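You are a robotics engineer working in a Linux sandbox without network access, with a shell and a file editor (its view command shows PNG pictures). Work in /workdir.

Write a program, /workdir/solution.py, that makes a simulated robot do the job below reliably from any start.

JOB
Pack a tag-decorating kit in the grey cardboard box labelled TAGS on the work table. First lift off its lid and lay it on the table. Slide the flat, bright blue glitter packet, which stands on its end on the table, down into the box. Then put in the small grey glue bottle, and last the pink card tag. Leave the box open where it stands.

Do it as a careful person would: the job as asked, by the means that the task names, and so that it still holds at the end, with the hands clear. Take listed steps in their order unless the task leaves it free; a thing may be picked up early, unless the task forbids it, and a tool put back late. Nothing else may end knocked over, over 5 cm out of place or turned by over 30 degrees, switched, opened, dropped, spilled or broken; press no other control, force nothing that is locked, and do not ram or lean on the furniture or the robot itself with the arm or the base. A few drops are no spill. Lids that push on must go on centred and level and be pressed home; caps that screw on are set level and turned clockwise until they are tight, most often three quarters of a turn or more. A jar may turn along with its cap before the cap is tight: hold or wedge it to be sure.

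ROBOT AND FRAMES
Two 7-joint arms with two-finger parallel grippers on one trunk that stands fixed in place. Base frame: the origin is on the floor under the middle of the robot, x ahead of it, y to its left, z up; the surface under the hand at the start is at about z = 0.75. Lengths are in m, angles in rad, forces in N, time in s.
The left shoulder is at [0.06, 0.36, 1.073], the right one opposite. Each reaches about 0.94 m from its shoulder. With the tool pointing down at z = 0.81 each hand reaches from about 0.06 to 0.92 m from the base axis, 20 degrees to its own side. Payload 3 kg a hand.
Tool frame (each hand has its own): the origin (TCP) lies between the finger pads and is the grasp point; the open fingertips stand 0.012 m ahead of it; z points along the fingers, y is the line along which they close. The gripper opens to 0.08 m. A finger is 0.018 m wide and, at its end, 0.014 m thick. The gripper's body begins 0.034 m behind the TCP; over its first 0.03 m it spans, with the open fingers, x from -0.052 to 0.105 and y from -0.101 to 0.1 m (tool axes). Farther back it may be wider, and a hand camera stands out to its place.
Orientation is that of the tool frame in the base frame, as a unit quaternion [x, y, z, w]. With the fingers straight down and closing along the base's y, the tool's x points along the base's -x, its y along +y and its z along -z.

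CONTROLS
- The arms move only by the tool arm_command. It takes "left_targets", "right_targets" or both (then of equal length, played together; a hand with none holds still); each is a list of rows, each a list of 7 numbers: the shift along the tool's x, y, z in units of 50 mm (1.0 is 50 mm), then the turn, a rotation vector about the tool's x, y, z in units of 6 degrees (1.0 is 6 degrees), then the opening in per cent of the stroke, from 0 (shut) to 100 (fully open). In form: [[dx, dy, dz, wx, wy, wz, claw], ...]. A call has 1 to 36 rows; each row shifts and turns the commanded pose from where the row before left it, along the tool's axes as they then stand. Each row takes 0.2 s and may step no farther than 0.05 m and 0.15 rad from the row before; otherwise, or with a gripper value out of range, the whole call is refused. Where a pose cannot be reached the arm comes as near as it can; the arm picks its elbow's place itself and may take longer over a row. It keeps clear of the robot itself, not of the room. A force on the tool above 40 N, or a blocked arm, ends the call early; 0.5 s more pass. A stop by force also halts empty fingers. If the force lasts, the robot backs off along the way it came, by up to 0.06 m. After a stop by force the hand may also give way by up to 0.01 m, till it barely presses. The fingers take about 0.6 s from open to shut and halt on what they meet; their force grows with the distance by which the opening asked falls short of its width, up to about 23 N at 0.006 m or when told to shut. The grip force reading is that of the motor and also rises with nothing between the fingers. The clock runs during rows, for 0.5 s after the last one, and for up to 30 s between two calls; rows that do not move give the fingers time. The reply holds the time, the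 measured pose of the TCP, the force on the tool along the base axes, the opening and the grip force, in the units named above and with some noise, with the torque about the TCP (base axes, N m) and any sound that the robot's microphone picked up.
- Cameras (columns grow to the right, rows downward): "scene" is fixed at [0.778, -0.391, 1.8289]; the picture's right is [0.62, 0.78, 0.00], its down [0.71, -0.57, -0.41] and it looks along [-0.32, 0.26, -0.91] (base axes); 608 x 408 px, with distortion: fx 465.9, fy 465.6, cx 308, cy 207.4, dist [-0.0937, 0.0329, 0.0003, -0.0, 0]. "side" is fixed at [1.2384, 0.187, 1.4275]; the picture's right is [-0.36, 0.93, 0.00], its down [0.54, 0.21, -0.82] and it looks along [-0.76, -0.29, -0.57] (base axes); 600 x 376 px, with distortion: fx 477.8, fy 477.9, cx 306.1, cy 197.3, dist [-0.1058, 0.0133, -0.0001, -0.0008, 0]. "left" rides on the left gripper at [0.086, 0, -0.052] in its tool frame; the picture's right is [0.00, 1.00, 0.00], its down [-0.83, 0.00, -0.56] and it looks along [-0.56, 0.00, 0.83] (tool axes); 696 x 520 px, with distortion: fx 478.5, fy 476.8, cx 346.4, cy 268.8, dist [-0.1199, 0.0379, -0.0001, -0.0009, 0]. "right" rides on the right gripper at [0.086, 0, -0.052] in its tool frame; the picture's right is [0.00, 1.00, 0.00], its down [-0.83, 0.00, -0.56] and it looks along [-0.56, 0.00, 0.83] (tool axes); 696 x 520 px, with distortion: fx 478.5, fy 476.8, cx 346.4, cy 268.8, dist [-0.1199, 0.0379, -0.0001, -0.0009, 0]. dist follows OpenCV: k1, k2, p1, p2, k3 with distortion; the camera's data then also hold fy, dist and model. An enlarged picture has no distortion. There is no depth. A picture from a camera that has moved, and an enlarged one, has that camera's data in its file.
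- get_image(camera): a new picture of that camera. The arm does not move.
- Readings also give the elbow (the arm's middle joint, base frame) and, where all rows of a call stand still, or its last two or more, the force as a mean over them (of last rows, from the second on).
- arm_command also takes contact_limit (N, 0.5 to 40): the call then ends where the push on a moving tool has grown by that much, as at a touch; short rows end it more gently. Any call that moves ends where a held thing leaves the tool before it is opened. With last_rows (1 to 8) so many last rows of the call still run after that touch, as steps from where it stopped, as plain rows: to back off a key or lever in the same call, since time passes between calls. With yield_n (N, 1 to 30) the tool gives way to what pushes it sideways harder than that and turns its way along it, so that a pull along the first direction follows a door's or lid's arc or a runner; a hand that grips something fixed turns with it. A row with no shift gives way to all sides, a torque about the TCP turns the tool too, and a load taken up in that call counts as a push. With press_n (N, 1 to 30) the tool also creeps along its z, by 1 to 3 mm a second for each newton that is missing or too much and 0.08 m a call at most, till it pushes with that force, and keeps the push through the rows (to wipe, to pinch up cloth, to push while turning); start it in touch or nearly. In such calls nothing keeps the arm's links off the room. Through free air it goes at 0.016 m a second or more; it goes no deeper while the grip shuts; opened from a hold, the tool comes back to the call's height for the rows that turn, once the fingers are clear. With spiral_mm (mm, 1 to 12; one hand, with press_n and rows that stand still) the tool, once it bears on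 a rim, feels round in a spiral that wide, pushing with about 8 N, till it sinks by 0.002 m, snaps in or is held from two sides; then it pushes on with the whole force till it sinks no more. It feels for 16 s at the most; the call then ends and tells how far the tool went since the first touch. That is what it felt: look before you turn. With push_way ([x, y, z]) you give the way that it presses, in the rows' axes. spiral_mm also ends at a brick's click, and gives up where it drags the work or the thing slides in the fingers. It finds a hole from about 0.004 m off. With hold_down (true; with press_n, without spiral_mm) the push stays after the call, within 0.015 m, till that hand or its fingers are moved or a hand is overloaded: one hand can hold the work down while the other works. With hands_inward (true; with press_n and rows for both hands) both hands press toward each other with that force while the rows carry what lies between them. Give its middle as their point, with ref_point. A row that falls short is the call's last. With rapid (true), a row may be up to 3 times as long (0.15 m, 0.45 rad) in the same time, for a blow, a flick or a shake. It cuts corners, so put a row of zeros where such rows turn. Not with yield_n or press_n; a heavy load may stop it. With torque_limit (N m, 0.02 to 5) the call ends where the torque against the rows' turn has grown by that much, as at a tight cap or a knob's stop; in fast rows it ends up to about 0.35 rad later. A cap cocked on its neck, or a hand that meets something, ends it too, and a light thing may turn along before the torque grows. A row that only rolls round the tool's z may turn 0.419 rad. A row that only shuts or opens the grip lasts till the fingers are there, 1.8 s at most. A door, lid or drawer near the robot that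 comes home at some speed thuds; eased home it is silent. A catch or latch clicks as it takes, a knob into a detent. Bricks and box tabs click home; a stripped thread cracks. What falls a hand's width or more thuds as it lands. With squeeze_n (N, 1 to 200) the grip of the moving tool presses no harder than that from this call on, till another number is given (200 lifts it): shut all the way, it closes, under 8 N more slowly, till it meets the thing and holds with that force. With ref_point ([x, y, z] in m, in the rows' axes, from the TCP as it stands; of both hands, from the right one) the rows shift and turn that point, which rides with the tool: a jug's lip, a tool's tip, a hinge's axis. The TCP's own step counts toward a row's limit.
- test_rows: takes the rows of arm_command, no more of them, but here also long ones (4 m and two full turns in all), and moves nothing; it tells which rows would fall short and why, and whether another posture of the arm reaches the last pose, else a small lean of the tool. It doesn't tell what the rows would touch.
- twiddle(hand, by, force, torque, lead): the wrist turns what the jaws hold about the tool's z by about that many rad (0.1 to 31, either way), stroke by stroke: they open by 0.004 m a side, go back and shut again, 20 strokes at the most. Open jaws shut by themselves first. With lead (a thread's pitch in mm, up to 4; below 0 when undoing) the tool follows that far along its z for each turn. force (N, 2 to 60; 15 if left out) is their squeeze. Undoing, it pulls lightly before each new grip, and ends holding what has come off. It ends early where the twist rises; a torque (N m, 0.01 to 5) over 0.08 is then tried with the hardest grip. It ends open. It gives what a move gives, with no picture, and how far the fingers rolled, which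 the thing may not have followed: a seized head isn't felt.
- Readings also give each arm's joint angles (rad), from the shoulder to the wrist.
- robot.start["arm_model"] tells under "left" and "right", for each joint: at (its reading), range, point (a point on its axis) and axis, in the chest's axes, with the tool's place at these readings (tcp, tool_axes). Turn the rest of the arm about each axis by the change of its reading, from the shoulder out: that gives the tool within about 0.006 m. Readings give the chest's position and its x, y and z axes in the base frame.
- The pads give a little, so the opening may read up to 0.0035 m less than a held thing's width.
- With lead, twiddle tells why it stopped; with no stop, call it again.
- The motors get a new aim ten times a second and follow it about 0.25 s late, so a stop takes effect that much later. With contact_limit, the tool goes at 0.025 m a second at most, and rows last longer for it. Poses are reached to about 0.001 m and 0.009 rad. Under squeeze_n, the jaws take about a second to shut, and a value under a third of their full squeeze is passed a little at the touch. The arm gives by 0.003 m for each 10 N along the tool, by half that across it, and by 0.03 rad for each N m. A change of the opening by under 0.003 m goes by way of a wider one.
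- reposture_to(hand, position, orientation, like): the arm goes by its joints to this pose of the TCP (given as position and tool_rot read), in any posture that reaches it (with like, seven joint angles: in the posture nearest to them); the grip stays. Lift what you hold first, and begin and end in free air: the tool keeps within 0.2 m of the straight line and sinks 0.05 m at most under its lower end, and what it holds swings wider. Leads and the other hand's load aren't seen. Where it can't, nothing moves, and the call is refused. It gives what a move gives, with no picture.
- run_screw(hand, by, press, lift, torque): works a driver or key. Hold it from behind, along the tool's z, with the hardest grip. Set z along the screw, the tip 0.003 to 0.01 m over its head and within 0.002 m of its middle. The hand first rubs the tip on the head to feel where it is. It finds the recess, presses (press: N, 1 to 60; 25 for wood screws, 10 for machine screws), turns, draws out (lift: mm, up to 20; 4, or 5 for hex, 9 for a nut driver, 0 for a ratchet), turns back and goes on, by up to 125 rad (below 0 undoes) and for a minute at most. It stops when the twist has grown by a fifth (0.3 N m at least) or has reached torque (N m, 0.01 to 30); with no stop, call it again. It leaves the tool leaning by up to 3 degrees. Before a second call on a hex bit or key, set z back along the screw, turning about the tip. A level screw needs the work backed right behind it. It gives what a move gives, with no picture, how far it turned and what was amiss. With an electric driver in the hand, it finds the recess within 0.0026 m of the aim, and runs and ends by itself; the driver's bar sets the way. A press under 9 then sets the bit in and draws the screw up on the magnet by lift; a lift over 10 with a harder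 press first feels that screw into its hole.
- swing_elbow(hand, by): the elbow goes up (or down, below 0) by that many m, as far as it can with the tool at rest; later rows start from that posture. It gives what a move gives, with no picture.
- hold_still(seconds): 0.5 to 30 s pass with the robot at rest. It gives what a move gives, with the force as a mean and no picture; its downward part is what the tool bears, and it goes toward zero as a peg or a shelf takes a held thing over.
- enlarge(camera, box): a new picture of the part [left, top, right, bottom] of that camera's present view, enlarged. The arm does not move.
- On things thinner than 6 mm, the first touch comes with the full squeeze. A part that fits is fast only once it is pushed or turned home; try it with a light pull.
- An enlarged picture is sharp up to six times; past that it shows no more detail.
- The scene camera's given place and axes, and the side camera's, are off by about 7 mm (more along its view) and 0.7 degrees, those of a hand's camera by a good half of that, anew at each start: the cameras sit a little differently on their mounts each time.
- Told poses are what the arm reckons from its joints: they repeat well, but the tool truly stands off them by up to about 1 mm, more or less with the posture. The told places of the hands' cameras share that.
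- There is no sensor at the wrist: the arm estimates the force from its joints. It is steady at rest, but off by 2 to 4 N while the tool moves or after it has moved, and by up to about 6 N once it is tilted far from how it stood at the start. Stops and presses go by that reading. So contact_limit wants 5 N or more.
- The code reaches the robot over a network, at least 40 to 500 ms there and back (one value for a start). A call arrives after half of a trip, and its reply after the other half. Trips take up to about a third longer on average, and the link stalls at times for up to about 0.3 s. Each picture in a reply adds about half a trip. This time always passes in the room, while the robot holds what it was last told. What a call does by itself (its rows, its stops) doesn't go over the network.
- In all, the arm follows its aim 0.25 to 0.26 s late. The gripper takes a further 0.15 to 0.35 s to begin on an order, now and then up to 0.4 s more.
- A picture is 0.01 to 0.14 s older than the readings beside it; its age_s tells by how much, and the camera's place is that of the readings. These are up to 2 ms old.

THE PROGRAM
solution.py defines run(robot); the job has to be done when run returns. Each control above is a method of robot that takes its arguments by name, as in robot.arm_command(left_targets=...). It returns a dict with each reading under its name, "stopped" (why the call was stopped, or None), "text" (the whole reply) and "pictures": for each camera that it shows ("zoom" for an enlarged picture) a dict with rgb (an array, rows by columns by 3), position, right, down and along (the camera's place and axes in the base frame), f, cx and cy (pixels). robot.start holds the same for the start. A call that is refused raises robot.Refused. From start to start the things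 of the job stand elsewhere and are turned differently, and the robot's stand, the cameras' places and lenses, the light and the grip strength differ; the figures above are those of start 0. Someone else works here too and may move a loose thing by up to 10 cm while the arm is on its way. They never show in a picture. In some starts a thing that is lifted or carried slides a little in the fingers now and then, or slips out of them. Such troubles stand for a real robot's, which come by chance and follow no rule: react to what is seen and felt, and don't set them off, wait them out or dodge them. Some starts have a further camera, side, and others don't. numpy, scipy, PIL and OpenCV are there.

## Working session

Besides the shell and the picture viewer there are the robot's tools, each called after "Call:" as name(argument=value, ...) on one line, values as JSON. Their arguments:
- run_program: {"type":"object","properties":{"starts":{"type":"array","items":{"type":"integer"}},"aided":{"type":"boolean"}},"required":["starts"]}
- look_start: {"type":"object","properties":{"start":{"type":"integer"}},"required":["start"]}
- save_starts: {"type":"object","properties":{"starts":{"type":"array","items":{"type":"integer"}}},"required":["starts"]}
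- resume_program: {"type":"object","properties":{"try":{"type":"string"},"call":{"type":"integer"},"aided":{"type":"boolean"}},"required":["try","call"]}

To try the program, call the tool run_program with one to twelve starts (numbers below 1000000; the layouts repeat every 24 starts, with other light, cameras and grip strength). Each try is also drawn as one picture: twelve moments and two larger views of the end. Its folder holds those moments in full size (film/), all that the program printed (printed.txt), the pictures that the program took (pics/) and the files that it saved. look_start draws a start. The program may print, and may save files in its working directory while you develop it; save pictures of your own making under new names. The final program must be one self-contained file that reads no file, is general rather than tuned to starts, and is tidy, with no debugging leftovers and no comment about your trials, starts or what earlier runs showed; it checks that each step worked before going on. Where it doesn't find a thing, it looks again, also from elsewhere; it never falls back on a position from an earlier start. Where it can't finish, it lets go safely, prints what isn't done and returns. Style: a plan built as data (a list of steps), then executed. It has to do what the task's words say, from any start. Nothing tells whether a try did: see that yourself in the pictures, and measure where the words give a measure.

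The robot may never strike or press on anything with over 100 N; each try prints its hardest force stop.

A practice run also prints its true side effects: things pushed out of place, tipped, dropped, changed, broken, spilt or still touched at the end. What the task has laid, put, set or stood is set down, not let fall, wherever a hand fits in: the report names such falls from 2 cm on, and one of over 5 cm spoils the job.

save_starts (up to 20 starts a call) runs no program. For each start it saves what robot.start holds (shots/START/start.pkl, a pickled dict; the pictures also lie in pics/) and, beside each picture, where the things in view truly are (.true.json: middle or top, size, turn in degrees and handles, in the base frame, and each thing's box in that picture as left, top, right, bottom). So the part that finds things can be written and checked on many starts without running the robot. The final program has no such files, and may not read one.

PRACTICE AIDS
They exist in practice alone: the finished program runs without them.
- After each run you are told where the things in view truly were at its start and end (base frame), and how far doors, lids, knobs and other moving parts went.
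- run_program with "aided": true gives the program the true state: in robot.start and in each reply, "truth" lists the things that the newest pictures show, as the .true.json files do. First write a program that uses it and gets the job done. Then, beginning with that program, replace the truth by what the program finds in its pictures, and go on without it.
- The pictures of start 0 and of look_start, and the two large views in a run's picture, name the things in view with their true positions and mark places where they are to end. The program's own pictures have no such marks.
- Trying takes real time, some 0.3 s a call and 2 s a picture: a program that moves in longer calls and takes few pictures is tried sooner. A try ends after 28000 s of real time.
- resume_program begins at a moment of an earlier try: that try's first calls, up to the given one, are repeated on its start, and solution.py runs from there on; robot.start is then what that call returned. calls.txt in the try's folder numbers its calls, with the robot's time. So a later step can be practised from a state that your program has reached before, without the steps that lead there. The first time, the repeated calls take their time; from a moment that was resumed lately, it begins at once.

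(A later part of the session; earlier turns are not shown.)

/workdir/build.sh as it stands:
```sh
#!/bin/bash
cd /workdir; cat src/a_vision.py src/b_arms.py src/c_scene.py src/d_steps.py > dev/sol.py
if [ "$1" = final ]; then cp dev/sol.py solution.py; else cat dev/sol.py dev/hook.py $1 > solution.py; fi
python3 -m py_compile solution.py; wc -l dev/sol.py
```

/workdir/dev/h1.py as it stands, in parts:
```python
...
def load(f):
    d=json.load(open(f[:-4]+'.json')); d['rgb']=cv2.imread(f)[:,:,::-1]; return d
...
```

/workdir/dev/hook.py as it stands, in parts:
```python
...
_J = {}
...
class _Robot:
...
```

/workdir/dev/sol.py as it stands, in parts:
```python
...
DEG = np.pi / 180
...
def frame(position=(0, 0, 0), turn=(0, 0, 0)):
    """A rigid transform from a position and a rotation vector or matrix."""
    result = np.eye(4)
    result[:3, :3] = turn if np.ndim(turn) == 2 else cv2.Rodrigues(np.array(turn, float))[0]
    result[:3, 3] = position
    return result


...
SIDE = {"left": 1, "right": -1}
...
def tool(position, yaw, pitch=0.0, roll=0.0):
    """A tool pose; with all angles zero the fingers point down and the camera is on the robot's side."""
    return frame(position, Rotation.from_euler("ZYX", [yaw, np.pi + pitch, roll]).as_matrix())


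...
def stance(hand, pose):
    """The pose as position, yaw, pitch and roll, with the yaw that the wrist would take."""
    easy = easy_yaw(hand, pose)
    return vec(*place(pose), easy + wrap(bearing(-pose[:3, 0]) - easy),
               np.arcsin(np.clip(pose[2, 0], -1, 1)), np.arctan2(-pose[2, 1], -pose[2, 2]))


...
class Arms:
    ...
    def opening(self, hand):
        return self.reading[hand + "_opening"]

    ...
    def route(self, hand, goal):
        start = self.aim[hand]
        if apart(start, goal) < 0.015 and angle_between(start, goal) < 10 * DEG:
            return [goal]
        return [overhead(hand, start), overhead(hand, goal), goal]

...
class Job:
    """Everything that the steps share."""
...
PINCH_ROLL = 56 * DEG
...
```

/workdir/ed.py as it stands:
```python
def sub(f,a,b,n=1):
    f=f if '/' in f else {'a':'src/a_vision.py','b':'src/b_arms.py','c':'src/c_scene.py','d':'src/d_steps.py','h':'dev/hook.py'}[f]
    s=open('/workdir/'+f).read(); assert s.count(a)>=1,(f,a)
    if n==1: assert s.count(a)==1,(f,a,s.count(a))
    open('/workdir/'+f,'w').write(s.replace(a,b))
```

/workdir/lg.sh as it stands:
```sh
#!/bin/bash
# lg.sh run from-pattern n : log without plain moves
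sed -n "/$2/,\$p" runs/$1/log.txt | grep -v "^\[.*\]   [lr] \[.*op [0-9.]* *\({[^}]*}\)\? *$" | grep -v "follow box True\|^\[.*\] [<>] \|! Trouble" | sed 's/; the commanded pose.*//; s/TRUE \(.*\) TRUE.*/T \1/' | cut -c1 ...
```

```bash
cd /workdir && cat > /tmp/e9.py <<'EOF'
import sys; sys.path.insert(0,'/workdir')
from ed import sub
sub('d','''    grip = tool(end, yaw, 0, -SIDE[hand] * PINCH_ROLL) @ frame((0, 0, 0.003))
''','''    grip = tool(end, yaw, 0, -SIDE[hand] * PINCH_ROLL) @ frame((0, SIDE[hand] * PINCH_RISE, 0.003))
''')
sub('d','''PINCH_ROLL = 56 * DEG
''','''PINCH_ROLL = 56 * DEG
PINCH_RISE = 0.0065  # so that the lower pad bears the tag before the upper one can tip it over the edge
''')
sub('d','TAG.half[2] + 0.001), (0, np.pi * reverse','TAG.half[2]), (0, np.pi * reverse')
EOF
python3 /tmp/e9.py; ./build.sh; for r in 028_start144 028_start147; do n=$(grep -n "fell short of its goal" runs/$r/log.txt | head -1 | cut -d: -f1); sed -n "$((n-9)),$((n+6))p" runs/$r/log.txt | sed 's/; the commanded pose.*//' | cut -c1-170; echo; done; ./lg.sh 028_start147 "left the tool" 60
```

```text
1767 dev/sol.py
[ 563.2 c301]   r [ 469.  -199.8 1220.3] [ 0.2 12.  -0. ] err [-1.   0.2  0.3] 0.2 F [ 0.6 -0.8 -1.4] op 0.0799   
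[ 567.0 c304]   l [ 580.3   -0.1 1150.7] [-79.9  20.    0.1] err [ 0.3 -0.1  0.7] 0.2 F [-0.7  0.3  2.8] op 0.0799   
[ 567.0 c304]   r [ 579.  -550.2 1149.9] [80.2 20.  -0.1] err [-1.  -0.2 -0.1] 0.2 F [-0.1  0.9 -1. ] op 0.0799   
[ 570.0 c307]   l [ 580.1  250.1 1149.2] [-79.9  20.    0.2] err [ 0.1  0.1 -0.8] 0.3 F [ 0.3 -0.9  1.1] op 0.0799   
[ 570.0 c307]   r [ 579.8 -299.  1149.6] [80.  20.1 -0. ] err [-0.2  1.  -0.4] 0.1 F [ 0.5  0.2 -1.2] op 0.0799   
[ 573.0 c310]   l [ 579.5  500.3 1149.9] [-79.9  20.    0.1] err [-0.5  0.3 -0.1] 0.2 F [-1.7 -1.9  0.3] op 0.0799   
[ 573.0 c310]   r [ 580.8  -50.6 1148.9] [80.1 20.  -0.1] err [ 0.8 -0.6 -1.1] 0.1 F [ 0.  -2.1 -2.6] op 0.0799   
[ 577.2 c313]   l [ 499.7  599.7 1168.7] [ 0.  -0.2  0.2] err [-0.3 -0.3 -1.3] 0.3 F [-1.2 -1.4  1.7] op 0.0799   
[ 578.4 c314]   r [ 581.   -51.  1144.3] [78.  20.5  0. ] err [ -7.6 -22.5 125.2] 47.7 F [ 0.  -0.8 -2.1] op 0.0799   
[ 578.4 c314] TROUBLE the right hand fell short of its goal
[ 582.0 c315]   l [ 469.3   99.  1220.5] [-0.1 11.9  0.2] err [-0.7 -1.   0.5] 0.3 F [-0.7 -0.5  1. ] op 0.0799   
[ 582.0 c315]   r [ 469.7 -520.2 1220.9] [-0.  12.3 -0. ] err [-0.3 -0.2  0.9] 0.3 F [-0.2 -1.1 -1.8] op 0.0799   
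[ 585.4 c318]   l [ 470.3  419.7 1219.2] [-0.1 11.9  0.2] err [ 0.3 -0.3 -0.8] 0.3 F [-0.6 -0.7  0.2] op 0.0799   
[ 585.4 c318]   r [ 469.8 -198.6 1220.6] [-0.  11.9  0.3] err [-0.2  1.4  0.6] 0.3 F [ 0.3 -1.2 -1.8] op 0.0799   
[ 589.3 c321]   l [ 579.8    0.2 1149.5] [-79.9  20.1   0. ] err [-0.2  0.2 -0.5] 0.2 F [-0.1 -2.2  2. ] op 0.0799   
[ 589.3 c321]   r [ 580.4 -548.6 1150.3] [80.2 19.8 -0.3] err [0.4 1.4 0.3] 0.3 F [-0.2 -0.8 -1.4] op 0.0799   

[ 218.6 c105]   r [ 430.5 -403.2  774.4] [-114.7   45.1    0.3] err [-0.3  0.   0.4] 0.2 F [-0.3  1.  -0.8] op 0.0708   
[ 220.3 c106]   r [ 430.4 -403.   804.1] [-114.7   45.     0.2] err [-0.3  0.2 -0. ] 0.1 F [ 0.1  0.8 -2.3] op 0.0708   
[ 223.0 c107]   r [ 548.3 -403.3 1030. ] [-114.7   45.1    0.3] err [-0.7 -0.1  0. ] 0.2 F [-0.7  1.8 -2. ] op 0.0708   
[ 223.0 c107] < fetch right cpu 0.4
[ 223.0 c107] > set_down
[ 233.3 c110]   r [ 604.5 -479.7  920.6] [  0.1 -45.    0.1] err [-0.5  0.3  0.6] 0.1 F [ 1.   0.1 -2.8] op 0.0708   
[ 235.7 c111]   r [ 604.8 -480.1  884. ] [  0.1 -45.2   0.2] err [-0.2 -0.1  0.5] 0.2 F [ 1.2 -0.5 -2.3] op 0.0708 {'contact_limit': 12}  
[ 235.7 c112] load glitter packet True m0.98 s0.59 in hand [24.7  0.1 30.4] lean [45.  0.] world [ 608.9 -480.1  845. ] TRUE [ 610. -480.  845.] 90.0 tilt 0
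[ 237.1 c113]   r [ 604.9 -480.2  871.5] [ -0.  -45.1  -0. ] err [-0.1 -0.1 12. ] 0.1 F [ 1.9  0.3 -1.6] op 0.0708   
[ 237.1 c113] ! Trouble in set_down the right hand fell short of its goal
[ 237.1 c113] TROUBLE the right hand fell short of its goal
[ 237.1 c113] > set_down
[ 237.1 c114]    test: right hand would fall short: row 3, 4 (row 3: joint 6 at its end (1 is at the shoulder); short by 0.022 m and 0.0 rad; another posture of the arm r
[ 241.9 c116]   r [ 606.1 -481.8  920.2] [ 29.9 -44.7  -0.3] err [0.5 0.3 0.2] 0.3 F [-0.3  1.  -2.6] op 0.0708   
[ 244.2 c117]   r [ 605.9 -481.9  885. ] [ 29.9 -44.7  -0.3] err [0.3 0.2 0.5] 0.3 F [ 0.6  1.3 -2.7] op 0.0708 {'contact_limit': 12}  
[ 244.2 c118] load glitter packet True m0.99 s0.59 in hand [24.5  0.2 30.1] lean [45.  0.] world [ 609.1 -479.7  846.4] TRUE [ 610. -479.  847.] 120.0 tilt 1

[ 148.5 c67]   r [ 602.8 -344.4 1027.6] [14.3 -0.5  0.1] err [ 0.1  0.1 -2.4] 0.5 F [0.2 1.  0.2] op 0.0  stopped in row 6 (right hand): the held thing left the tool [-0.
[ 148.5 c67] TROUBLE stopped in row 6 (right hand): the held thing left the tool
[ 164.8 c76] follow glitter packet True m0.99 s1.00 [ 591.1 -347.7  805.5] x24.4 up1 moved 1.3 TRUE [ 592. -348.  806.] -156.0 tilt 0
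[ 166.3 c78] follow glitter packet True m1.00 s1.00 [ 591.1 -347.6  805.5] x24.5 up1 moved 0.1 TRUE [ 592. -348.  806.] -156.0 tilt 0
[ 171.8 c82] follow glitter packet True m1.00 s1.00 [ 590.8 -347.7  805.5] x24.7 up1 moved 0.3 TRUE [ 592. -348.  806.] -156.0 tilt 0
[ 181.7 c88]    SOUND  [[1.0, 0.0, 0.0], [0.0, 1.0, 0.0], [0.0, 0.0, 1.0]] heard: thud stopped in row 6 (right hand): the held thing left the tool
[ 184.3 c88]   r [ 590.2 -348.3 1030.1] [25.  -0.  -0.1] err [-0.3 -0.   0.1] 0.2 F [0.  0.4 0.5] op 0.0  stopped in row 6 (right hand): the held thing left the tool [-0.
[ 184.3 c88] TROUBLE stopped in row 6 (right hand): the held thing left the tool
[ 199.9 c97] follow glitter packet True m1.00 s1.00 [ 446.5 -368.4  770. ] x155.6 up0 moved 2.1 TRUE [ 447. -369.  770.] -25.0 tilt 90
[ 201.4 c99] follow glitter packet True m1.00 s1.00 [ 446.6 -368.7  770. ] x155.6 up0 moved 0.3 TRUE [ 447. -369.  770.] -25.0 tilt 90
[ 213.3 c103] follow glitter packet True m1.00 s1.00 [ 446.1 -367.7  770. ] x155.6 up-0 moved 1.0 TRUE [ 447. -369.  770.] -25.0 tilt 90
[ 235.7 c112] load glitter packet True m0.98 s0.59 in hand [24.7  0.1 30.4] lean [45.  0.] world [ 608.9 -480.1  845. ] TRUE [ 610. -480.  845.] 90.0 tilt 0
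[ 237.1 c113] TROUBLE the right hand fell short of its goal
[ 237.1 c114]    test: right hand would fall short: row 3, 4 (row 3: joint 6 at its end (1 is at the shoulder); short by 0.022 m and 0.0 rad; another posture of the arm r
[ 244.2 c118] load glitter packet True m0.99 s0.59 in hand [24.5  0.2 30.1] lean [45.  0.] world [ 609.1 -479.7  846.4] TRUE [ 610. -479.  847.] 120.0 tilt 1
[ 248.4 c120]   r [ 605.4 -482.2  844.4] [ 30.  -44.9   0.1] err [-0.2 -0.2  4.3] 0.1 F [-0.4  0.6 -1.2] op 0.0708 {'contact_limit': 5} stopped in row 7 (right hand): tou
[ 259.3 c126] follow glitter packet True m1.00 s1.00 [ 608.5 -479.4  805.5] x-59.6 up-1 moved 0.7 TRUE [ 609. -480.  806.] 120.0 tilt 0
[ 260.8 c128] follow glitter packet True m1.00 s1.00 [ 608.5 -479.5  805.5] x-59.6 up-1 moved 0.1 TRUE [ 609. -480.  806.] 120.0 tilt 0
[ 266.9 c132] follow glitter packet True m1.00 s1.00 [ 608.3 -478.9  805.5] x-59.5 up-1 moved 0.7 TRUE [ 609. -480.  806.] 120.0 tilt 0
[ 284.4 c141] load glitter packet True m0.97 s0.51 in hand [-0.   0.1 48.8] lean [-0. -0.] world [ 493.1 -156.3  961.2] TRUE [ 494. -155.  961.] -130.0 tilt 0
[ 296.1 c145]   r [ 492.  -158.3  858.7] [51.6 -0.   0.3] err [-0.1 -0.3  3.3] 0.3 F [-0.1  0.1  0.9] op 0.0397 {'contact_limit': 6} stopped in row 15 (right hand): touch
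[ 304.4 c150] inside glitter packet True 10333 T [ 493. -158.  810.] -129.0 tilt 0
[ 307.1 c152] follow glue bottle True m0.96 s1.00 [471.3 -26.6 792.5] x8.0 up1 moved 0.4 TRUE [472. -26. 792.] 91.0 tilt 0
[ 313.6 c156] follow glue bottle True m0.99 s1.00 [471.  -26.9 792.5] x7.9 up1 moved 0.4 TRUE [472. -26. 792.] 91.0 tilt 0
[ 325.8 c162] load glue bottle True m0.97 s0.65 in hand [ 0.   0.  45.6] lean [-0.  0.] world [ 544.7 -176.2  946.4] TRUE [ 545. -176.  948.] 89.0 tilt 0
[ 343.2 c169] inside glue bottle True 838 T [ 546. -177.  796.] 89.0 tilt 0
[ 351.5 c172] follow card tag True m1.00 s1.00 [469.8 144.8 750.4] x96.0 up0 moved 2.3 TRUE [470. 144. 750.] -84.0 tilt 0
[ 366.8 c177] follow card tag True m0.99 s0.88 [469.6 144.6 750.4] x95.9 up0 moved 0.3 TRUE [470. 144. 750.] -84.0 tilt 0
[ 370.1 c179]   l [469.  144.5 763.3] [-84.    0.3   0.1] err [-0.6 -0.1  8. ] 0.2 F [ 0.8 -0.9  0.6] op 0.0679 {'contact_limit': 5} stopped in row 3 (left hand): touch [
[ 376.1 c182] follow card tag True m1.00 s1.00 [476.6 101.9 750.4] x96.0 up0 moved 1.6 TRUE [477. 101. 750.] -84.0 tilt 0
[ 387.7 c185] follow card tag True m1.00 s0.77 [476.6 101.6 750.4] x96.1 up0 moved 0.4 TRUE [477. 101. 750.] -84.0 tilt 0
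[ 391.2 c187]   l [488.8 102.8 763.3] [ 6.   0.1 -0. ] err [ 0.4 -0.3  7.4] 0.2 F [ 0.7 -0.4  1.8] op 0.0162 {'contact_limit': 5} stopped in row 4 (left hand): touch [0.0
[ 397.1 c190] follow card tag True m1.00 s1.00 [434.2  99.2 750.4] x96.3 up0 moved 0.8 TRUE [435.  98. 750.] -84.0 tilt 0
[ 410.6 c195] follow card tag True m1.00 s0.89 [434.6  98.9 750.4] x96.6 up0 moved 0.5 TRUE [435.  98. 750.] -84.0 tilt 0
[ 420.5 c199]   r [387.7  93.8 757.5] [96.2 -0.2 56.3] err [ 0.2 -0.2 -0.8] 0.3 F [ 2.3 -0.8 -1.4] op 0.0058  stopped in row 3 (right hand): the held thing left the tool 
[ 433.6 c205]    SOUND 01], [0.0001, 1.0, 0.0007], [-0.0001, -0.0007, 1.0]] heard: thud stopped in row 10 (right hand): the held thing left the tool
[ 436.2 c205]   r [ 503.8  -10.8 1034.1] [56.2 -0.  -0. ] err [-25.2 158.9  -5.9] 56.2 F [-0.1 -0.3  0.6] op 0.0003  stopped in row 10 (right hand): the held thing left t
[ 436.2 c205] TROUBLE stopped in row 10 (right hand): the held thing left the tool
[ 451.6 c214] follow card tag True m0.99 s1.00 [546.4  41.4 750.4] x-101.4 up0 moved 1.2 TRUE [547.  41. 750.] -102.0 tilt 180
[ 453.0 c216] follow card tag True m1.00 s1.00 [546.3  41.3 750.4] x-101.4 up-0 moved 0.1 TRUE [547.  41. 750.] -102.0 tilt 180
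[ 463.7 c220] follow card tag True m1.00 s0.86 [546.3  41.5 750.4] x-101.3 up-0 moved 0.2 TRUE [547.  41. 750.] -102.0 tilt 180
[ 467.2 c222]   r [546.2  40.9 762.9] [78.6 -0.   0.2] err [ 0.3 -0.3  7. ] 0.2 F [-0.5  0.2  0.8] op 0.0679 {'contact_limit': 5} stopped in row 4 (right hand): touch [0.
[ 475.1 c225] follow card tag True m1.00 s1.00 [489.4  98.1 750.4] x-91.4 up0 moved 13.1 TRUE [490.  98. 750.] -92.0 tilt 180
[ 493.0 c229] follow card tag True m1.00 s0.69 [489.1  98.4 750.4] x-91.7 up-0 moved 0.4 TRUE [490.  98. 750.] -92.0 tilt 180
[ 496.4 c231]   l [501.6  98.1 763.3] [-1.9 -0.5 -0. ] err [0.3 0.4 6.5] 0.2 F [ 0.3 -1.7  1.4] op 0.0157 {'contact_limit': 5} stopped in row 4 (left hand): touch [0.29, 
[ 503.1 c234] follow card tag True m1.00 s1.00 [436.3  98.9 750.4] x-91.9 up-0 moved 3.8 TRUE [437.  98. 750.] -92.0 tilt 180
[ 512.5 c237] follow card tag True m1.00 s0.71 [435.7  98.8 750.4] x-91.9 up-0 moved 0.5 TRUE [437.  98. 750.] -92.0 tilt 180
[ 516.0 c239]   l [447.4  98.6 763.2] [-1.9 -0.2 -0.2] err [-0.4  0.2  7.2] 0.1 F [ 0.7 -0.1  0.9] op 0.0157 {'contact_limit': 5} stopped in row 4 (left hand): touch [0.0
[ 520.2 c242] follow card tag True m1.00 s1.00 [432.7  98.9 750.4] x-92.0 up-0 moved 0.5 TRUE [433.  98. 750.] -92.0 tilt 180
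[ 534.1 c247] follow card tag True m0.99 s0.95 [433.   98.7 750.4] x-91.6 up-0 moved 0.4 TRUE [433.  98. 750.] -92.0 tilt 180
[ 544.2 c251]   r [385.3 100.5 753.8] [88.   0.  56.4] err [-0.4 -0.  -4.5] 0.4 F [ 0.8 -0.5  1.9] op 0.0075  stopped in row 3 (right hand): the held thing left the tool 
[ 556.4 c257]   r [ 483.5   97.9 1029. ] [88.1  0.2 -0.2] err [-45.5 267.6 -11. ] 88.1 F [0.1 1.  0.3] op 0.0  stopped in row 1 (right hand): the held thing left the tool
[ 556.4 c257] TROUBLE stopped in row 1 (right hand): the held thing left the tool
[ 574.4 c266] follow card tag True m1.00 s1.00 [443.6  98.9 750.4] x-91.7 up-0 moved 0.6 TRUE [444.  98. 750.] -92.0 tilt 180
[ 575.8 c268] follow card tag True m1.00 s1.00 [443.5  98.7 750.4] x-91.7 up-0 moved 0.2 TRUE [444.  98. 750.] -92.0 tilt 180
[ 592.6 c273] follow card tag True m1.00 s0.71 [443.3  98.6 750.4] x-91.7 up-0 moved 0.2 TRUE [444.  98. 750.] -92.0 tilt 180
[ 596.2 c275]   l [455.2  97.8 763.1] [-1.6  0.1  0. ] err [-0.6 -0.2  6.9] 0.2 F [ 0.3 -0.2  1.5] op 0.0162 {'contact_limit': 5} stopped in row 5 (left hand): touch [0.0
[ 600.8 c278] follow card tag True m1.00 s1.00 [432.5  99.9 750.4] x-91.8 up-0 moved 0.9 TRUE [433.  99. 750.] -92.0 tilt 180
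[ 614.4 c283] follow card tag True m1.00 s0.94 [432.8  99.5 750.4] x-91.4 up0 moved 0.5 TRUE [433.  99. 750.] -92.0 tilt 180
[ 624.2 c287]   r [385.6 101.3 756.2] [88.4 -0.1 56.4] err [ 0.1 -0.1 -2.1] 0.5 F [ 1.9  0.4 -1.7] op 0.0064  stopped in row 3 (right hand): the held thing left the tool 
```

```bash
cd /workdir && cat > dev/t_x.py <<'EOF'

def run(robot):
    job = Job(_Robot(robot)); _J['job'] = job; arms = job.arms; hand = 'right'
    print(stance(hand, arms.aim[hand]), robot.start['right_joint angles'], [j['range'] for j in robot.start.get('arm_model', {}).get('right', {}).get('joints', [])] if 'arm_model' in robot.start else '')
    for yaw in (31, 0, 125):
        goal = tool((0.5886, -0.0285, 1.019), yaw * DEG, 20 * DEG)
        rows = arms.rows({hand: arms.route(hand, goal)}, 0.04, 0.14)
        print(yaw, robot.test_rows(right_targets=rows[hand])['text'][:400])
EOF
./build.sh dev/t_x.py; sed -n 312,316p runs/028_start144/calls.txt; python3 - <<'EOF'
import pickle,glob
d=pickle.load(open(sorted(glob.glob('/workdir/shots/*/start.pkl'))[0],'rb')); m=d['arm_model']['right']
print([j['range'] for j in (m['joints'] if isinstance(m,dict) and 'joints' in m else m)])
EOF
```

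```text
1767 dev/sol.py
312 573.3 s get_image
313 577.2 s arm_command
314 578.4 s arm_command
315 582.0 s arm_command
316 582.2 s get_imageTraceback (most recent call last):
  File "<stdin>", line 3, in <module>
TypeError: string indices must be integers, not 'str'
```

Call:
resume_program(try="028_start144", call=313, aided=true)

```text
start 144: the program ran to its end; ended at 578 s after 3 calls; force stops 0; side effects: tag pink on the floor; tag pink was dropped, not set down; picture: runs/031_start144/film.png
truly, at the start (base frame, m): grey tag box lid middle [0.552, -0.053, 0.882], turned -132.0 degrees; work table top [0.78, -0.05, 0.75], turned -90.0 degrees; blue glitter pack middle [0.443, -0.561, 0.806], turned 105.0 degrees; small glue bottle middle [0.589, 0.207, 0.792], turned 44.0 degrees; pink card tag middle [0.585, 0.109, 0.75], turned 146.0 degrees; beige card tag middle [0.7, -0.49, 0.75], turned -90.0 degrees; wooden paste brush middle [0.7, 0.16, 0.758], turned -88.0 degrees; grey tag box middle [0.552, -0.053, 0.82], turned -132.0 degrees; paste dish middle [0.78, 0.24, 0.762], turned -90.0 degrees; punch lever middle [0.736, -0.65, 0.844], turned to -0.0 degrees (shut 0.0, open 13.0); black glass paperweight middle [0.861, -0.384, 0.787], turned -90.0 degrees; bone folder middle [0.71, 0.351, 0.756], turned -82.0 degrees
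truly, at the end (base frame, m): grey tag box lid middle [0.482, 0.28, 0.761], turned -120.0 degrees; work table top [0.78, -0.05, 0.75], turned -90.0 degrees; blue glitter pack middle [0.567, -0.036, 0.81], turned -42.0 degrees; grey box top [0.552, -0.053, 0.754], turned -132.0 degrees; small glue bottle middle [0.518, -0.065, 0.796], turned 16.0 degrees; pink card tag middle [0.263, 0.047, 0.0], turned -164.0 degrees; grey tag box middle [0.552, -0.053, 0.82], turned -132.0 degrees; blue glued book block middle [0.503, 0.61, 0.786], turned 3.0 degrees; rust glued book block middle [0.5, 0.61, 0.762], turned 0.0 degrees; red flat brush middle [0.714, -0.06, 0.758], turned -86.0 degrees; rubber stamp middle [0.655, 0.545, 0.789], turned -90.0 degrees; index card middle [0.635, 0.65, 0.75], turned -90.0 degrees
truly, parts that move: punch lever turns from 0 (shut) to 13 (open) degrees: -0 at the start, -0 to -0 on the way, -0 at the end; left table drawer slides from 0 (shut) to 320 (open) mm: 0 at the start, 0 to 0 on the way, 0 at the end; pink and orange flap turns from 0 (shut) to 180 (open) degrees: 0 at the start, 0 to 0 on the way, 0 at the end; rust orange flap turns from 0 (shut) to 180 (open) degrees: 0 at the start, 0 to 0 on the way, 0 at the end
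[ 0.581 -0.051  1.149  1.396  0.351 -0.004] [2.857, -0.75, -1.74, 1.36, -0.871, 1.937, -0.403] []
31 right hand would fall short: row 3, 4 (row 3: joint 1 at its end (1 is at the shoulder); short by 0.016 m and 0.105 rad; another posture of the arm reaches the last pose)
0 right hand would fall short: row 3, 4, 6 (row 3: joint 1 at its end (1 is at the shoulder); short by 0.012 m and 0.122 rad; another posture of the arm reaches the last pose)
125 every row is in reach
```

```bash
cd /workdir && cat > /tmp/e10.py <<'EOF'
import sys; sys.path.insert(0,'/workdir')
from ed import sub
sub('h',"""op {self.opening(h)}", o or ''""","""op {self.opening(h)} q{np.array(self.reading[h + '_joint angles'])[[0, 2, 4]].round(1)}", o or ''""")
EOF
python3 /tmp/e10.py; sed -i 's/op \[0-9.\]\* \*\\(/op [0-9.]* q\\[[^]]*\\] *\\(/' lg.sh; cat lg.sh; ./build.sh
```

```text
#!/bin/bash
# lg.sh run from-pattern n : log without plain moves
sed -n "/$2/,\$p" runs/$1/log.txt | grep -v "^\[.*\]   [lr] \[.*op [0-9.]* q\[[^]]*\] *\({[^}]*}\)\? *$" | grep -v "follow box True\|^\[.*\] [<>] \|! Trouble" | sed 's/; the commanded pose.*//; s/TRUE \(.*\) TRUE.*/T \1/' | cut -c1-170 | head -${3:-40}
1767 dev/sol.py
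```

Call:
run_program(starts=[152,153,154,155,156,157,158,159], aided=true)

```text
start 152: the program ran to its end; ended at 338 s after 151 calls; force stops 0; side effects: none; picture: runs/032_start152/film.png
truly, at the start (base frame, m): grey tag box lid middle [0.671, 0.011, 0.882], turned 106.0 degrees; work table top [0.88, -0.05, 0.75], turned -90.0 degrees; blue glitter pack middle [0.506, -0.596, 0.806], turned 102.0 degrees; small glue bottle middle [0.515, 0.046, 0.792], turned -5.0 degrees; pink card tag middle [0.6, 0.227, 0.75], turned 130.0 degrees; grey tag box middle [0.671, 0.011, 0.82], turned 106.0 degrees; wooden paste brush middle [0.8, 0.16, 0.758], turned -88.0 degrees; bone folder middle [0.81, 0.351, 0.756], turned -82.0 degrees; paste dish middle [0.88, 0.24, 0.762], turned -90.0 degrees
truly, at the end (base frame, m): grey tag box lid middle [0.577, -0.302, 0.761], turned 105.0 degrees; work table top [0.88, -0.05, 0.75], turned -90.0 degrees; blue glitter pack middle [0.667, 0.032, 0.81], turned 16.0 degrees; grey box top [0.671, 0.011, 0.754], turned 106.0 degrees; small glue bottle middle [0.662, -0.024, 0.796], turned -34.0 degrees; pink card tag middle [0.702, -0.018, 0.801], turned 106.0 degrees; blue glued book block middle [0.603, 0.61, 0.786], turned 3.0 degrees; rust glued book block middle [0.6, 0.61, 0.762], turned 0.0 degrees; teal painted board middle [0.6, -0.71, 0.751], turned -86.0 degrees
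truly, parts that move: pink and orange flap turns from 0 (shut) to 180 (open) degrees: 0 at the start, 0 to 0 on the way, 0 at the end; punch lever turns from 0 (shut) to 13 (open) degrees: -0 at the start, -0 to -0 on the way, -0 at the end; rust orange flap turns from 0 (shut) to 180 (open) degrees: 0 at the start, 0 to 0 on the way, 0 at the end; red orange flap turns from 0 (shut) to 180 (open) degrees: 0 at the start, 0 to 0 on the way, 0 at the end; green fold-out flap turns from 0 (shut) to 180 (open) degrees: 0 at the start, 0 to 0 on the way, 0 at the end; left table drawer slides from 0 (shut) to 320 (open) mm: 0 at the start, 0 to 0 on the way, 0 at the end
5 done;  calls 151 sim 337.8 real 464 MB 274

start 153: the program ran to its end; ended at 452 s after 181 calls; force stops 0; side effects: none; picture: runs/032_start153/film.png
truly, at the start (base frame, m): grey tag box lid middle [0.477, -0.242, 0.882], turned 155.0 degrees; work table top [0.78, -0.05, 0.75], turned -90.0 degrees; blue glitter pack middle [0.471, -0.415, 0.806], turned -13.0 degrees; small glue bottle middle [0.375, 0.258, 0.792], turned 25.0 degrees; pink card tag middle [0.413, 0.076, 0.75], turned 115.0 degrees; grey tag box middle [0.477, -0.242, 0.82], turned 155.0 degrees
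truly, at the end (base frame, m): grey tag box lid middle [0.54, 0.22, 0.761], turned 165.0 degrees; work table top [0.78, -0.05, 0.75], turned -90.0 degrees; blue glitter pack middle [0.46, -0.234, 0.81], turned 64.0 degrees; small glue bottle middle [0.515, -0.239, 0.796], turned 51.0 degrees; pink card tag middle [0.501, -0.277, 0.801], turned -25.0 degrees; blue glued book block middle [0.503, 0.61, 0.786], turned 3.0 degrees; punch lever middle [0.736, -0.65, 0.844], turned to -0.0 degrees (shut 0.0, open 13.0); rust glued book block middle [0.5, 0.61, 0.762], turned 0.0 degrees; rubber stamp middle [0.655, 0.545, 0.789], turned -90.0 degrees; teal painted board middle [0.5, -0.71, 0.751], turned -86.0 degrees; index card middle [0.635, 0.65, 0.75], turned -90.0 degrees
truly, parts that move: punch lever turns from 0 (shut) to 13 (open) degrees: -0 at the start, -0 to -0 on the way, -0 at the end; left table drawer slides from 0 (shut) to 320 (open) mm: 0 at the start, 0 to 0 on the way, 0 at the end
5 done; Trouble: stopped in row 15 (right hand): the held thing left the tool; the commanded pose is now the measured  calls 181 sim 451.4 real 574 MB 274

start 154: the program ran to its end; ended at 353 s after 165 calls; force stops 0; side effects: none; picture: runs/032_start154/film.png
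truly, at the start (base frame, m): grey tag box lid middle [0.478, -0.109, 0.882], turned -126.0 degrees; work table top [0.78, -0.05, 0.75], turned -90.0 degrees; blue glitter pack middle [0.594, -0.376, 0.806], turned 179.0 degrees; small glue bottle middle [0.596, 0.107, 0.792], turned -103.0 degrees; pink card tag middle [0.458, 0.14, 0.75], turned -29.0 degrees; grey tag box middle [0.478, -0.109, 0.82], turned -126.0 degrees; wooden paste brush middle [0.7, 0.16, 0.758], turned -88.0 degrees; paste dish middle [0.78, 0.24, 0.762], turned -90.0 degrees; bone folder middle [0.71, 0.351, 0.756], turned -82.0 degrees
truly, at the end (base frame, m): grey tag box lid middle [0.52, 0.3, 0.761], turned -120.0 degrees; work table top [0.78, -0.05, 0.75], turned -90.0 degrees; blue glitter pack middle [0.489, -0.091, 0.81], turned -36.0 degrees; small glue bottle middle [0.445, -0.125, 0.796], turned -110.0 degrees; pink card tag middle [0.473, -0.151, 0.801], turned -126.0 degrees; blue glued book block middle [0.503, 0.61, 0.786], turned 3.0 degrees; punch lever middle [0.736, -0.65, 0.844], turned to -0.0 degrees (shut 0.0, open 13.0); rust glued book block middle [0.5, 0.61, 0.762], turned 0.0 degrees; rubber stamp middle [0.655, 0.545, 0.789], turned -90.0 degrees; teal painted board middle [0.5, -0.71, 0.751], turned -86.0 degrees; index card middle [0.635, 0.65, 0.75], turned -90.0 degrees
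truly, parts that move: punch lever turns from 0 (shut) to 13 (open) degrees: -0 at the start, -0 to -0 on the way, -0 at the end; punch pin slides from 0 (shut) to 9 (open) mm: 0 at the start, 0 to 0 on the way, 0 at the end; wide green page turns from 156 (shut) to 15 (open) degrees: 15 at the start, 15 to 15 on the way, 15 at the end; journal front cover turns from 90 (shut) to 0 (open) degrees: 88.7 at the start, 88.7 to 88.7 on the way, 88.7 at the end; left table drawer slides from 0 (shut) to 320 (open) mm: 0 at the start, 0 to 0 on the way, 0 at the end
5 done;  calls 165 sim 353.2 real 482 MB 274

start 155: the program ran to its end; ended at 450 s after 164 calls; force stops 0; side effects: none; picture: runs/032_start155/film.png
truly, at the start (base frame, m): grey tag box lid middle [0.501, -0.313, 0.882], turned 42.0 degrees; work table top [0.83, -0.1, 0.75], turned -90.0 degrees; blue glitter pack middle [0.639, -0.291, 0.806], turned 7.0 degrees; small glue bottle middle [0.516, 0.227, 0.792], turned -74.0 degrees; pink card tag middle [0.609, 0.109, 0.75], turned 33.0 degrees; grey tag box middle [0.501, -0.313, 0.82], turned 42.0 degrees; wooden paste brush middle [0.75, 0.11, 0.758], turned -88.0 degrees
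truly, at the end (base frame, m): grey tag box lid middle [0.53, -0.06, 0.761], turned 60.0 degrees; work table top [0.83, -0.1, 0.75], turned -90.0 degrees; blue glitter pack middle [0.517, -0.299, 0.81], turned -48.0 degrees; small glue bottle middle [0.464, -0.323, 0.796], turned 26.0 degrees; pink card tag middle [0.49, -0.355, 0.801], turned 42.0 degrees; punch lever middle [0.786, -0.7, 0.844], turned to -0.0 degrees (shut 0.0, open 13.0)
truly, parts that move: punch lever turns from 0 (shut) to 13 (open) degrees: -0 at the start, -0 to -0 on the way, -0 at the end; wide green page turns from 156 (shut) to 15 (open) degrees: 15 at the start, 15 to 15 on the way, 15 at the end; pink and orange flap turns from 0 (shut) to 180 (open) degrees: 0 at the start, 0 to 0 on the way, 0 at the end; rust orange flap turns from 0 (shut) to 180 (open) degrees: 0 at the start, 0 to 0 on the way, 0 at the end; green fold-out flap turns from 0 (shut) to 180 (open) degrees: 0 at the start, 0 to 0 on the way, 0 at the end; red orange flap turns from 0 (shut) to 180 (open) degrees: 0 at the start, 0 to 0 on the way, 0 at the end; left table drawer slides from 0 (shut) to 320 (open) mm: 0 at the start, 0 to 0 on the way, 0 at the end
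5 done;  calls 164 sim 449.7 real 572 MB 274

start 156: the program ran to its end; ended at 379 s after 150 calls; force stops 0; side effects: none; picture: runs/032_start156/film.png
truly, at the start (base frame, m): grey tag box lid middle [0.578, -0.222, 0.882], turned 33.0 degrees; work table top [0.83, -0.1, 0.75], turned -90.0 degrees; blue glitter pack middle [0.553, -0.368, 0.806], turned -94.0 degrees; small glue bottle middle [0.457, 0.115, 0.792], turned -100.0 degrees; pink card tag middle [0.514, -0.084, 0.75], turned 171.0 degrees; grey tag box middle [0.578, -0.222, 0.82], turned 33.0 degrees; wooden paste brush middle [0.75, 0.11, 0.758], turned -88.0 degrees
truly, at the end (base frame, m): grey tag box lid middle [0.588, 0.282, 0.761], turned -15.0 degrees; work table top [0.83, -0.1, 0.75], turned -90.0 degrees; blue glitter pack middle [0.596, -0.21, 0.81], turned -57.0 degrees; grey box top [0.578, -0.222, 0.754], turned 33.0 degrees; small glue bottle middle [0.561, -0.253, 0.796], turned -8.0 degrees; pink card tag middle [0.534, -0.225, 0.802], turned 34.0 degrees; blue glued book block middle [0.553, 0.56, 0.786], turned 3.0 degrees; rust glued book block middle [0.55, 0.56, 0.762], turned 0.0 degrees; punch lever middle [0.786, -0.7, 0.844], turned to -0.0 degrees (shut 0.0, open 13.0)
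truly, parts that move: punch lever turns from 0 (shut) to 13 (open) degrees: -0 at the start, -0 to -0 on the way, -0 at the end; journal front cover turns from 90 (shut) to 0 (open) degrees: 88.7 at the start, 88.7 to 88.7 on the way, 88.7 at the end; cream journal page turns from 89 (shut) to 5 (open) degrees: 88.9 at the start, 88.9 to 88.9 on the way, 88.9 at the end; lilac journal page turns from 89 (shut) to 7 (open) degrees: 89.2 at the start, 89.2 to 89.2 on the way, 89.2 at the end; pink and orange flap turns from 0 (shut) to 180 (open) degrees: 0 at the start, 0 to 0 on the way, 0 at the end; rust orange flap turns from 0 (shut) to 180 (open) degrees: 0 at the start, 0 to 0 on the way, 0 at the end; left table drawer slides from 0 (shut) to 320 (open) mm: 0 at the start, 0 to 0 on the way, 0 at the end
5 done;  calls 150 sim 378.7 real 491 MB 274

start 157: the program ran to its end; ended at 473 s after 179 calls; force stops 0; side effects: none; picture: runs/032_start157/film.png
truly, at the start (base frame, m): grey tag box lid middle [0.685, -0.374, 0.882], turned 112.0 degrees; work table top [0.88, -0.05, 0.75], turned -90.0 degrees; blue glitter pack middle [0.496, -0.487, 0.806], turned 21.0 degrees; small glue bottle middle [0.688, -0.054, 0.792], turned 148.0 degrees; pink card tag middle [0.722, 0.155, 0.75], turned 0.0 degrees
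truly, at the end (base frame, m): grey tag box lid middle [0.556, -0.037, 0.761], turned 90.0 degrees; work table top [0.88, -0.05, 0.75], turned -90.0 degrees; blue glitter pack middle [0.693, -0.394, 0.81], turned 22.0 degrees; small glue bottle middle [0.656, -0.349, 0.796], turned 138.0 degrees; pink card tag middle [0.691, -0.332, 0.801], turned -68.0 degrees; blue glued book block middle [0.603, 0.61, 0.786], turned 3.0 degrees; rust glued book block middle [0.6, 0.61, 0.762], turned 0.0 degrees; teal painted board middle [0.6, -0.71, 0.751], turned -86.0 degrees
truly, parts that move: wide green page turns from 156 (shut) to 15 (open) degrees: 15 at the start, 15 to 15 on the way, 15 at the end; front cover turns from 90 (shut) to 10 (open) degrees: 9.5 at the start, 9.5 to 9.5 on the way, 9.5 at the end; punch lever turns from 0 (shut) to 13 (open) degrees: -0 at the start, -0 to -0 on the way, -0 at the end; rust orange flap turns from 0 (shut) to 180 (open) degrees: 0 at the start, 0 to 0 on the way, 0 at the end; green fold-out flap turns from 0 (shut) to 180 (open) degrees: 0 at the start, 0 to 0 on the way, 0 at the end; pink and orange flap turns from 0 (shut) to 180 (open) degrees: 0 at the start, 0 to 0 on the way, 0 at the end; magenta doily page turns from 155 (shut) to 13 (open) degrees: 13.3 at the start, 13.3 to 13.3 on the way, 13.3 at the end; left table drawer slides from 0 (shut) to 320 (open) mm: 0 at the start, 0 to 0 on the way, 0 at the end
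5 done; Trouble: stopped in row 1 (right hand): the held thing left the tool; the commanded pose is now the measured o calls 179 sim 472.3 real 566 MB 274

start 158: the program ran to its end; ended at 359 s after 151 calls; force stops 0; side effects: none; picture: runs/032_start158/film.png
truly, at the start (base frame, m): grey tag box lid middle [0.545, -0.052, 0.882], turned 166.0 degrees; work table top [0.83, -0.05, 0.75], turned -90.0 degrees; blue glitter pack middle [0.505, -0.185, 0.806], turned 139.0 degrees; small glue bottle middle [0.571, 0.271, 0.792], turned -43.0 degrees; pink card tag middle [0.477, 0.159, 0.75], turned 115.0 degrees; wooden paste brush middle [0.75, 0.16, 0.758], turned -88.0 degrees; grey tag box middle [0.545, -0.052, 0.82], turned 166.0 degrees; bone folder middle [0.76, 0.351, 0.756], turned -82.0 degrees; paste dish middle [0.83, 0.24, 0.762], turned -90.0 degrees
truly, at the end (base frame, m): grey tag box lid middle [0.509, -0.36, 0.761], turned -120.0 degrees; work table top [0.83, -0.05, 0.75], turned -90.0 degrees; blue glitter pack middle [0.568, -0.058, 0.81], turned 76.0 degrees; grey box top [0.547, -0.052, 0.754], turned 166.0 degrees; small glue bottle middle [0.52, -0.026, 0.796], turned -133.0 degrees; pink card tag middle [0.506, -0.064, 0.801], turned -14.0 degrees; blue glued book block middle [0.553, 0.61, 0.786], turned 3.0 degrees; rust glued book block middle [0.55, 0.61, 0.762], turned 0.0 degrees; teal painted board middle [0.55, -0.71, 0.751], turned -86.0 degrees; punch lever middle [0.786, -0.65, 0.844], turned to -0.0 degrees (shut 0.0, open 13.0); rubber stamp middle [0.705, 0.545, 0.789], turned -90.0 degrees
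truly, parts that move: punch lever turns from 0 (shut) to 13 (open) degrees: -0 at the start, -0 to -0 on the way, -0 at the end; punch pin slides from 0 (shut) to 9 (open) mm: 0 at the start, 0 to 0 on the way, 0 at the end; left table drawer slides from 0 (shut) to 320 (open) mm: 0 at the start, 0 to 0 on the way, 0 at the end
5 done;  calls 151 sim 358.6 real 490 MB 274

start 159: the program ran to its end; ended at 366 s after 156 calls; force stops 0; side effects: none; picture: runs/032_start159/film.png
truly, at the start (base frame, m): grey tag box lid middle [0.535, -0.339, 0.882], turned 97.0 degrees; work table top [0.78, -0.1, 0.75], turned -90.0 degrees; blue glitter pack middle [0.414, -0.459, 0.806], turned -159.0 degrees; small glue bottle middle [0.521, -0.036, 0.792], turned 110.0 degrees; pink card tag middle [0.42, 0.249, 0.75], turned -180.0 degrees; grey tag box middle [0.535, -0.339, 0.82], turned 97.0 degrees; wooden paste brush middle [0.7, 0.11, 0.758], turned -88.0 degrees
truly, at the end (base frame, m): grey tag box lid middle [0.559, 0.24, 0.761], turned 90.0 degrees; work table top [0.78, -0.1, 0.75], turned -90.0 degrees; blue glitter pack middle [0.533, -0.32, 0.81], turned -173.0 degrees; small glue bottle middle [0.558, -0.37, 0.796], turned 75.0 degrees; pink card tag middle [0.519, -0.378, 0.801], turned -83.0 degrees; blue glued book block middle [0.503, 0.56, 0.786], turned 3.0 degrees; rust glued book block middle [0.5, 0.56, 0.762], turned 0.0 degrees; punch lever middle [0.736, -0.7, 0.844], turned to -0.0 degrees (shut 0.0, open 13.0); rubber stamp middle [0.655, 0.495, 0.789], turned -90.0 degrees; index card middle [0.635, 0.6, 0.75], turned -90.0 degrees; grey tag box middle [0.536, -0.34, 0.82], turned 97.0 degrees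; teal painted board middle [0.5, -0.76, 0.751], turned -86.0 degrees
truly, parts that move: punch lever turns from 0 (shut) to 13 (open) degrees: -0 at the start, -0 to -0 on the way, -0 at the end; journal front cover turns from 90 (shut) to 0 (open) degrees: 88.7 at the start, 88.7 to 88.7 on the way, 88.7 at the end; cream journal page turns from 89 (shut) to 5 (open) degrees: 88.9 at the start, 88.9 to 88.9 on the way, 88.9 at the end; left table drawer slides from 0 (shut) to 320 (open) mm: 0 at the start, 0 to 0 on the way, 0 at the end
5 done;  calls 156 sim 366.0 real 496 MB 274
```

```bash
cd /workdir && for r in runs/032_*; do echo $r $(grep "squeeze_n': 4" $r/log.txt | grep -o "op [0-9.]*") "maxq1" $(grep -o " q\[ *[-0-9.]*" $r/log.txt | tr -d 'q[-' | sort -n | tail -1) $(grep "load card tag" $r/log.txt | grep -o "m[01].[0-9]* s.*lean[^w]*" | head -1); done; for s in 153 157; do n=$(grep -n "TROUBLE" runs/032_start$s/log.txt | head -1 | cut -d: -f1); sed -n "$((n-7)),$((n+1))p" runs/032_start$s/log.txt | sed 's/; the commanded pose.*//' | cut -c1-200; ./lg.sh 032_start$s TROUBLE 5; done
```

```text
runs/032_start152 op 0.0107 maxq1 1.5 m0.81 s0.86 in hand [-0.1 -0. 46.6] lean [0. 0.]
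runs/032_start153 op 0.0112 op 0.0095 maxq1 1.1 m0.99 s0.88 in hand [-1.5 -0.6 49.8] lean [0.3 0.3]
runs/032_start154 op 0.009 maxq1 1.2 m1.00 s0.89 in hand [ 0.1 -0. 50. ] lean [-0. -0.]
runs/032_start155 op 0.0094 maxq1 2.4 m0.99 s0.86 in hand [-0. -0. 50.2] lean [-0. 0.]
runs/032_start156 op 0.0092 maxq1 1. m0.99 s0.87 in hand [ 0. 0. 51.7] lean [-0. -0.]
runs/032_start157 op 0.0078 maxq1 1. m1.00 s0.89 in hand [ 3.2 -0.2 51. ] lean [-0.4 -0.2]
runs/032_start158 op 0.0078 maxq1 1.3 m0.99 s0.87 in hand [-1.4 -0.1 52.8] lean [0.5 0.1]
runs/032_start159 op 0.0103 maxq1 0.8 m1.00 s0.89 in hand [-0. 0. 51.5] lean [0. 0.]
[ 337.0 c134]   r [341.3  48.5 777.9] [91.2 -0.  56.1] err [-1.1  0.3 -0.8] 0.1 F [-1.1 -0.4  4.6] op 0.0049 q[ 0.8  0.3 -1.9]   
[ 338.7 c135]   r [343.   48.6 794.1] [91.   0.1 56.5] err [-0.7  0.4 -9.6] 0.5 F [-2.7 -1.2  9.2] op 0.0014 q[ 0.8  0.3 -1.8]  stopped in row 5 (right hand): the held thing left the tool [0.1, -0.37,
[ 341.7 c136]   r [346.9  48.6 842.7] [91.   0.2 55.4] err [ 1.2  0.3 -1. ] 0.7 F [0.8 0.4 0.2] op 0.0007 q[ 0.8  0.4 -1.8]   
[ 342.9 c137]   r [346.8  48.6 842.6] [91.2  0.2 55.4] err [ 0.8  0.3 -0.9] 0.4 F [0.7 0.4 0.5] op 0.0007 q[ 0.8  0.4 -1.8] {'squeeze_n': 200}  
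[ 342.9 c138]    SOUND 02], [-0.0001, 1.0, -0.0001], [0.0002, 0.0001, 1.0]] heard: thud stopped in row 15 (right hand): the held thing left the tool
[ 346.5 c138]   r [ 436.2   51.1 1016.2] [91.5  0.2  4.9] err [  1.2   1.  -13.8] 4.9 F [ 0.3 -0.8  0.1] op 0.0007 q[ 0.5  0.4 -0.1]  stopped in row 15 (right hand): the held thing left the tool [0.12
[ 346.5 c138] ! Trouble in pinch stopped in row 15 (right hand): the held thing left the tool
[ 346.5 c138] TROUBLE stopped in row 15 (right hand): the held thing left the tool
[ 351.0 c139]   l [ 470.8   99.1 1220.2] [ 0.2 11.9  0.1] err [ 0.8 -0.9  0.2] 0.3 F [ 0.  -0.1 -0.6] op 0.0801 q[0.1 0.4 0.1]   
[ 346.5 c138] TROUBLE stopped in row 15 (right hand): the held thing left the tool
[ 362.5 c147] follow card tag True m1.00 s1.00 [382.5  51.2 750.4] x-88.8 up-0 moved 1.5 TRUE [382.  52. 750.] 91.0 tilt 0
[ 372.9 c150] follow card tag True m1.00 s1.00 [382.6  50.9 750.4] x-89.0 up-0 moved 0.4 TRUE [382.  52. 750.] 91.0 tilt 0
[ 386.5 c156] follow card tag True m1.00 s0.91 [382.3  50.8 750.4] x-88.7 up0 moved 0.3 TRUE [382.  52. 750.] 91.0 tilt 0
[ 419.6 c168] load card tag True m0.99 s0.88 in hand [-1.5 -0.6 49.8] lean [0.3 0.3] world [ 482.5 -242.8  988.3] TRUE [ 482. -242.  988.] 0.0 tilt 90
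[ 204.4 c83] follow glue bottle True m1.00 s1.00 [685.1 -52.9 792.5] x-12.7 up1 moved 1.0 TRUE [688. -54. 792.] 148.0 tilt 0
[ 206.7 c84]   r [684.5 -52.9 879.1] [32.3  0.1 -0. ] err [-0.9 -0.1 -0. ] 0.2 F [-0.9 -0.6  0.7] op 0.0458 q[ 0.3  0.2 -0.1]   
[ 210.4 c85]   r [684.9 -52.9 837.3] [32.3  0.1 -0. ] err [-0.2 -0.1  0.2] 0.2 F [-0.7 -0.2  0.6] op 0.0458 q[ 0.3  0.2 -0.1] {'contact_limit': 8}  
[ 212.2 c86]   r [684.9 -53.1 837.8] [32.3 -0.4 -0.2] err [-0.2 -0.3  0.7] 0.5 F [-0.8  0.3  0.4] op 0.0144 q[ 0.3  0.2 -0.1]   
[ 214.2 c87]   r [685.  -52.9 867.3] [32.3 -0.4 -0.2] err [-0.1  0.  -0. ] 0.3 F [0.3 0.  0.1] op 0.0 q[ 0.3  0.2 -0.1]   
[ 215.5 c88]   r [685.5 -53.3 867.4] [32.3 -0.5 -0.2] err [   0.4   -0.4 -162.6] 0.4 F [-0.2 -0.5 -0.5] op 0.0 q[ 0.3  0.2 -0.1]  stopped in row 1 (right hand): the held thing left the tool [0.08, -0.
[ 215.5 c88] ! Trouble in fetch stopped in row 1 (right hand): the held thing left the tool
[ 215.5 c88] TROUBLE stopped in row 1 (right hand): the held thing left the tool
[ 218.5 c89]   r [ 685.3  -52.3 1030.2] [32.4 -0.4 -0.2] err [-0.2  1.   0.2] 0.2 F [-1.  -1.3  0.5] op 0.0 q[ 0.3  0.2 -0.1]   
[ 215.5 c88] TROUBLE stopped in row 1 (right hand): the held thing left the tool
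[ 240.4 c98] follow glue bottle True m0.91 s1.00 [682.1 -46.9 792.5] x-12.7 up1 moved 1.4 TRUE [685. -49. 792.] 150.0 tilt 0
[ 242.8 c100] follow glue bottle True m0.95 s1.00 [682.  -46.9 792.5] x-12.3 up1 moved 0.1 TRUE [685. -49. 792.] 150.0 tilt 0
[ 250.4 c104] follow glue bottle True m0.99 s1.00 [681.9 -47.9 792.5] x-12.5 up1 moved 1.0 TRUE [685. -49. 792.] 150.0 tilt 0
[ 265.2 c110] load glue bottle True m0.85 s0.65 in hand [ 0.   0.  44.5] lean [-0. -0.] world [ 655.1 -346.6  946.7] TRUE [ 657. -348.  948.] 137.0 tilt 2
```

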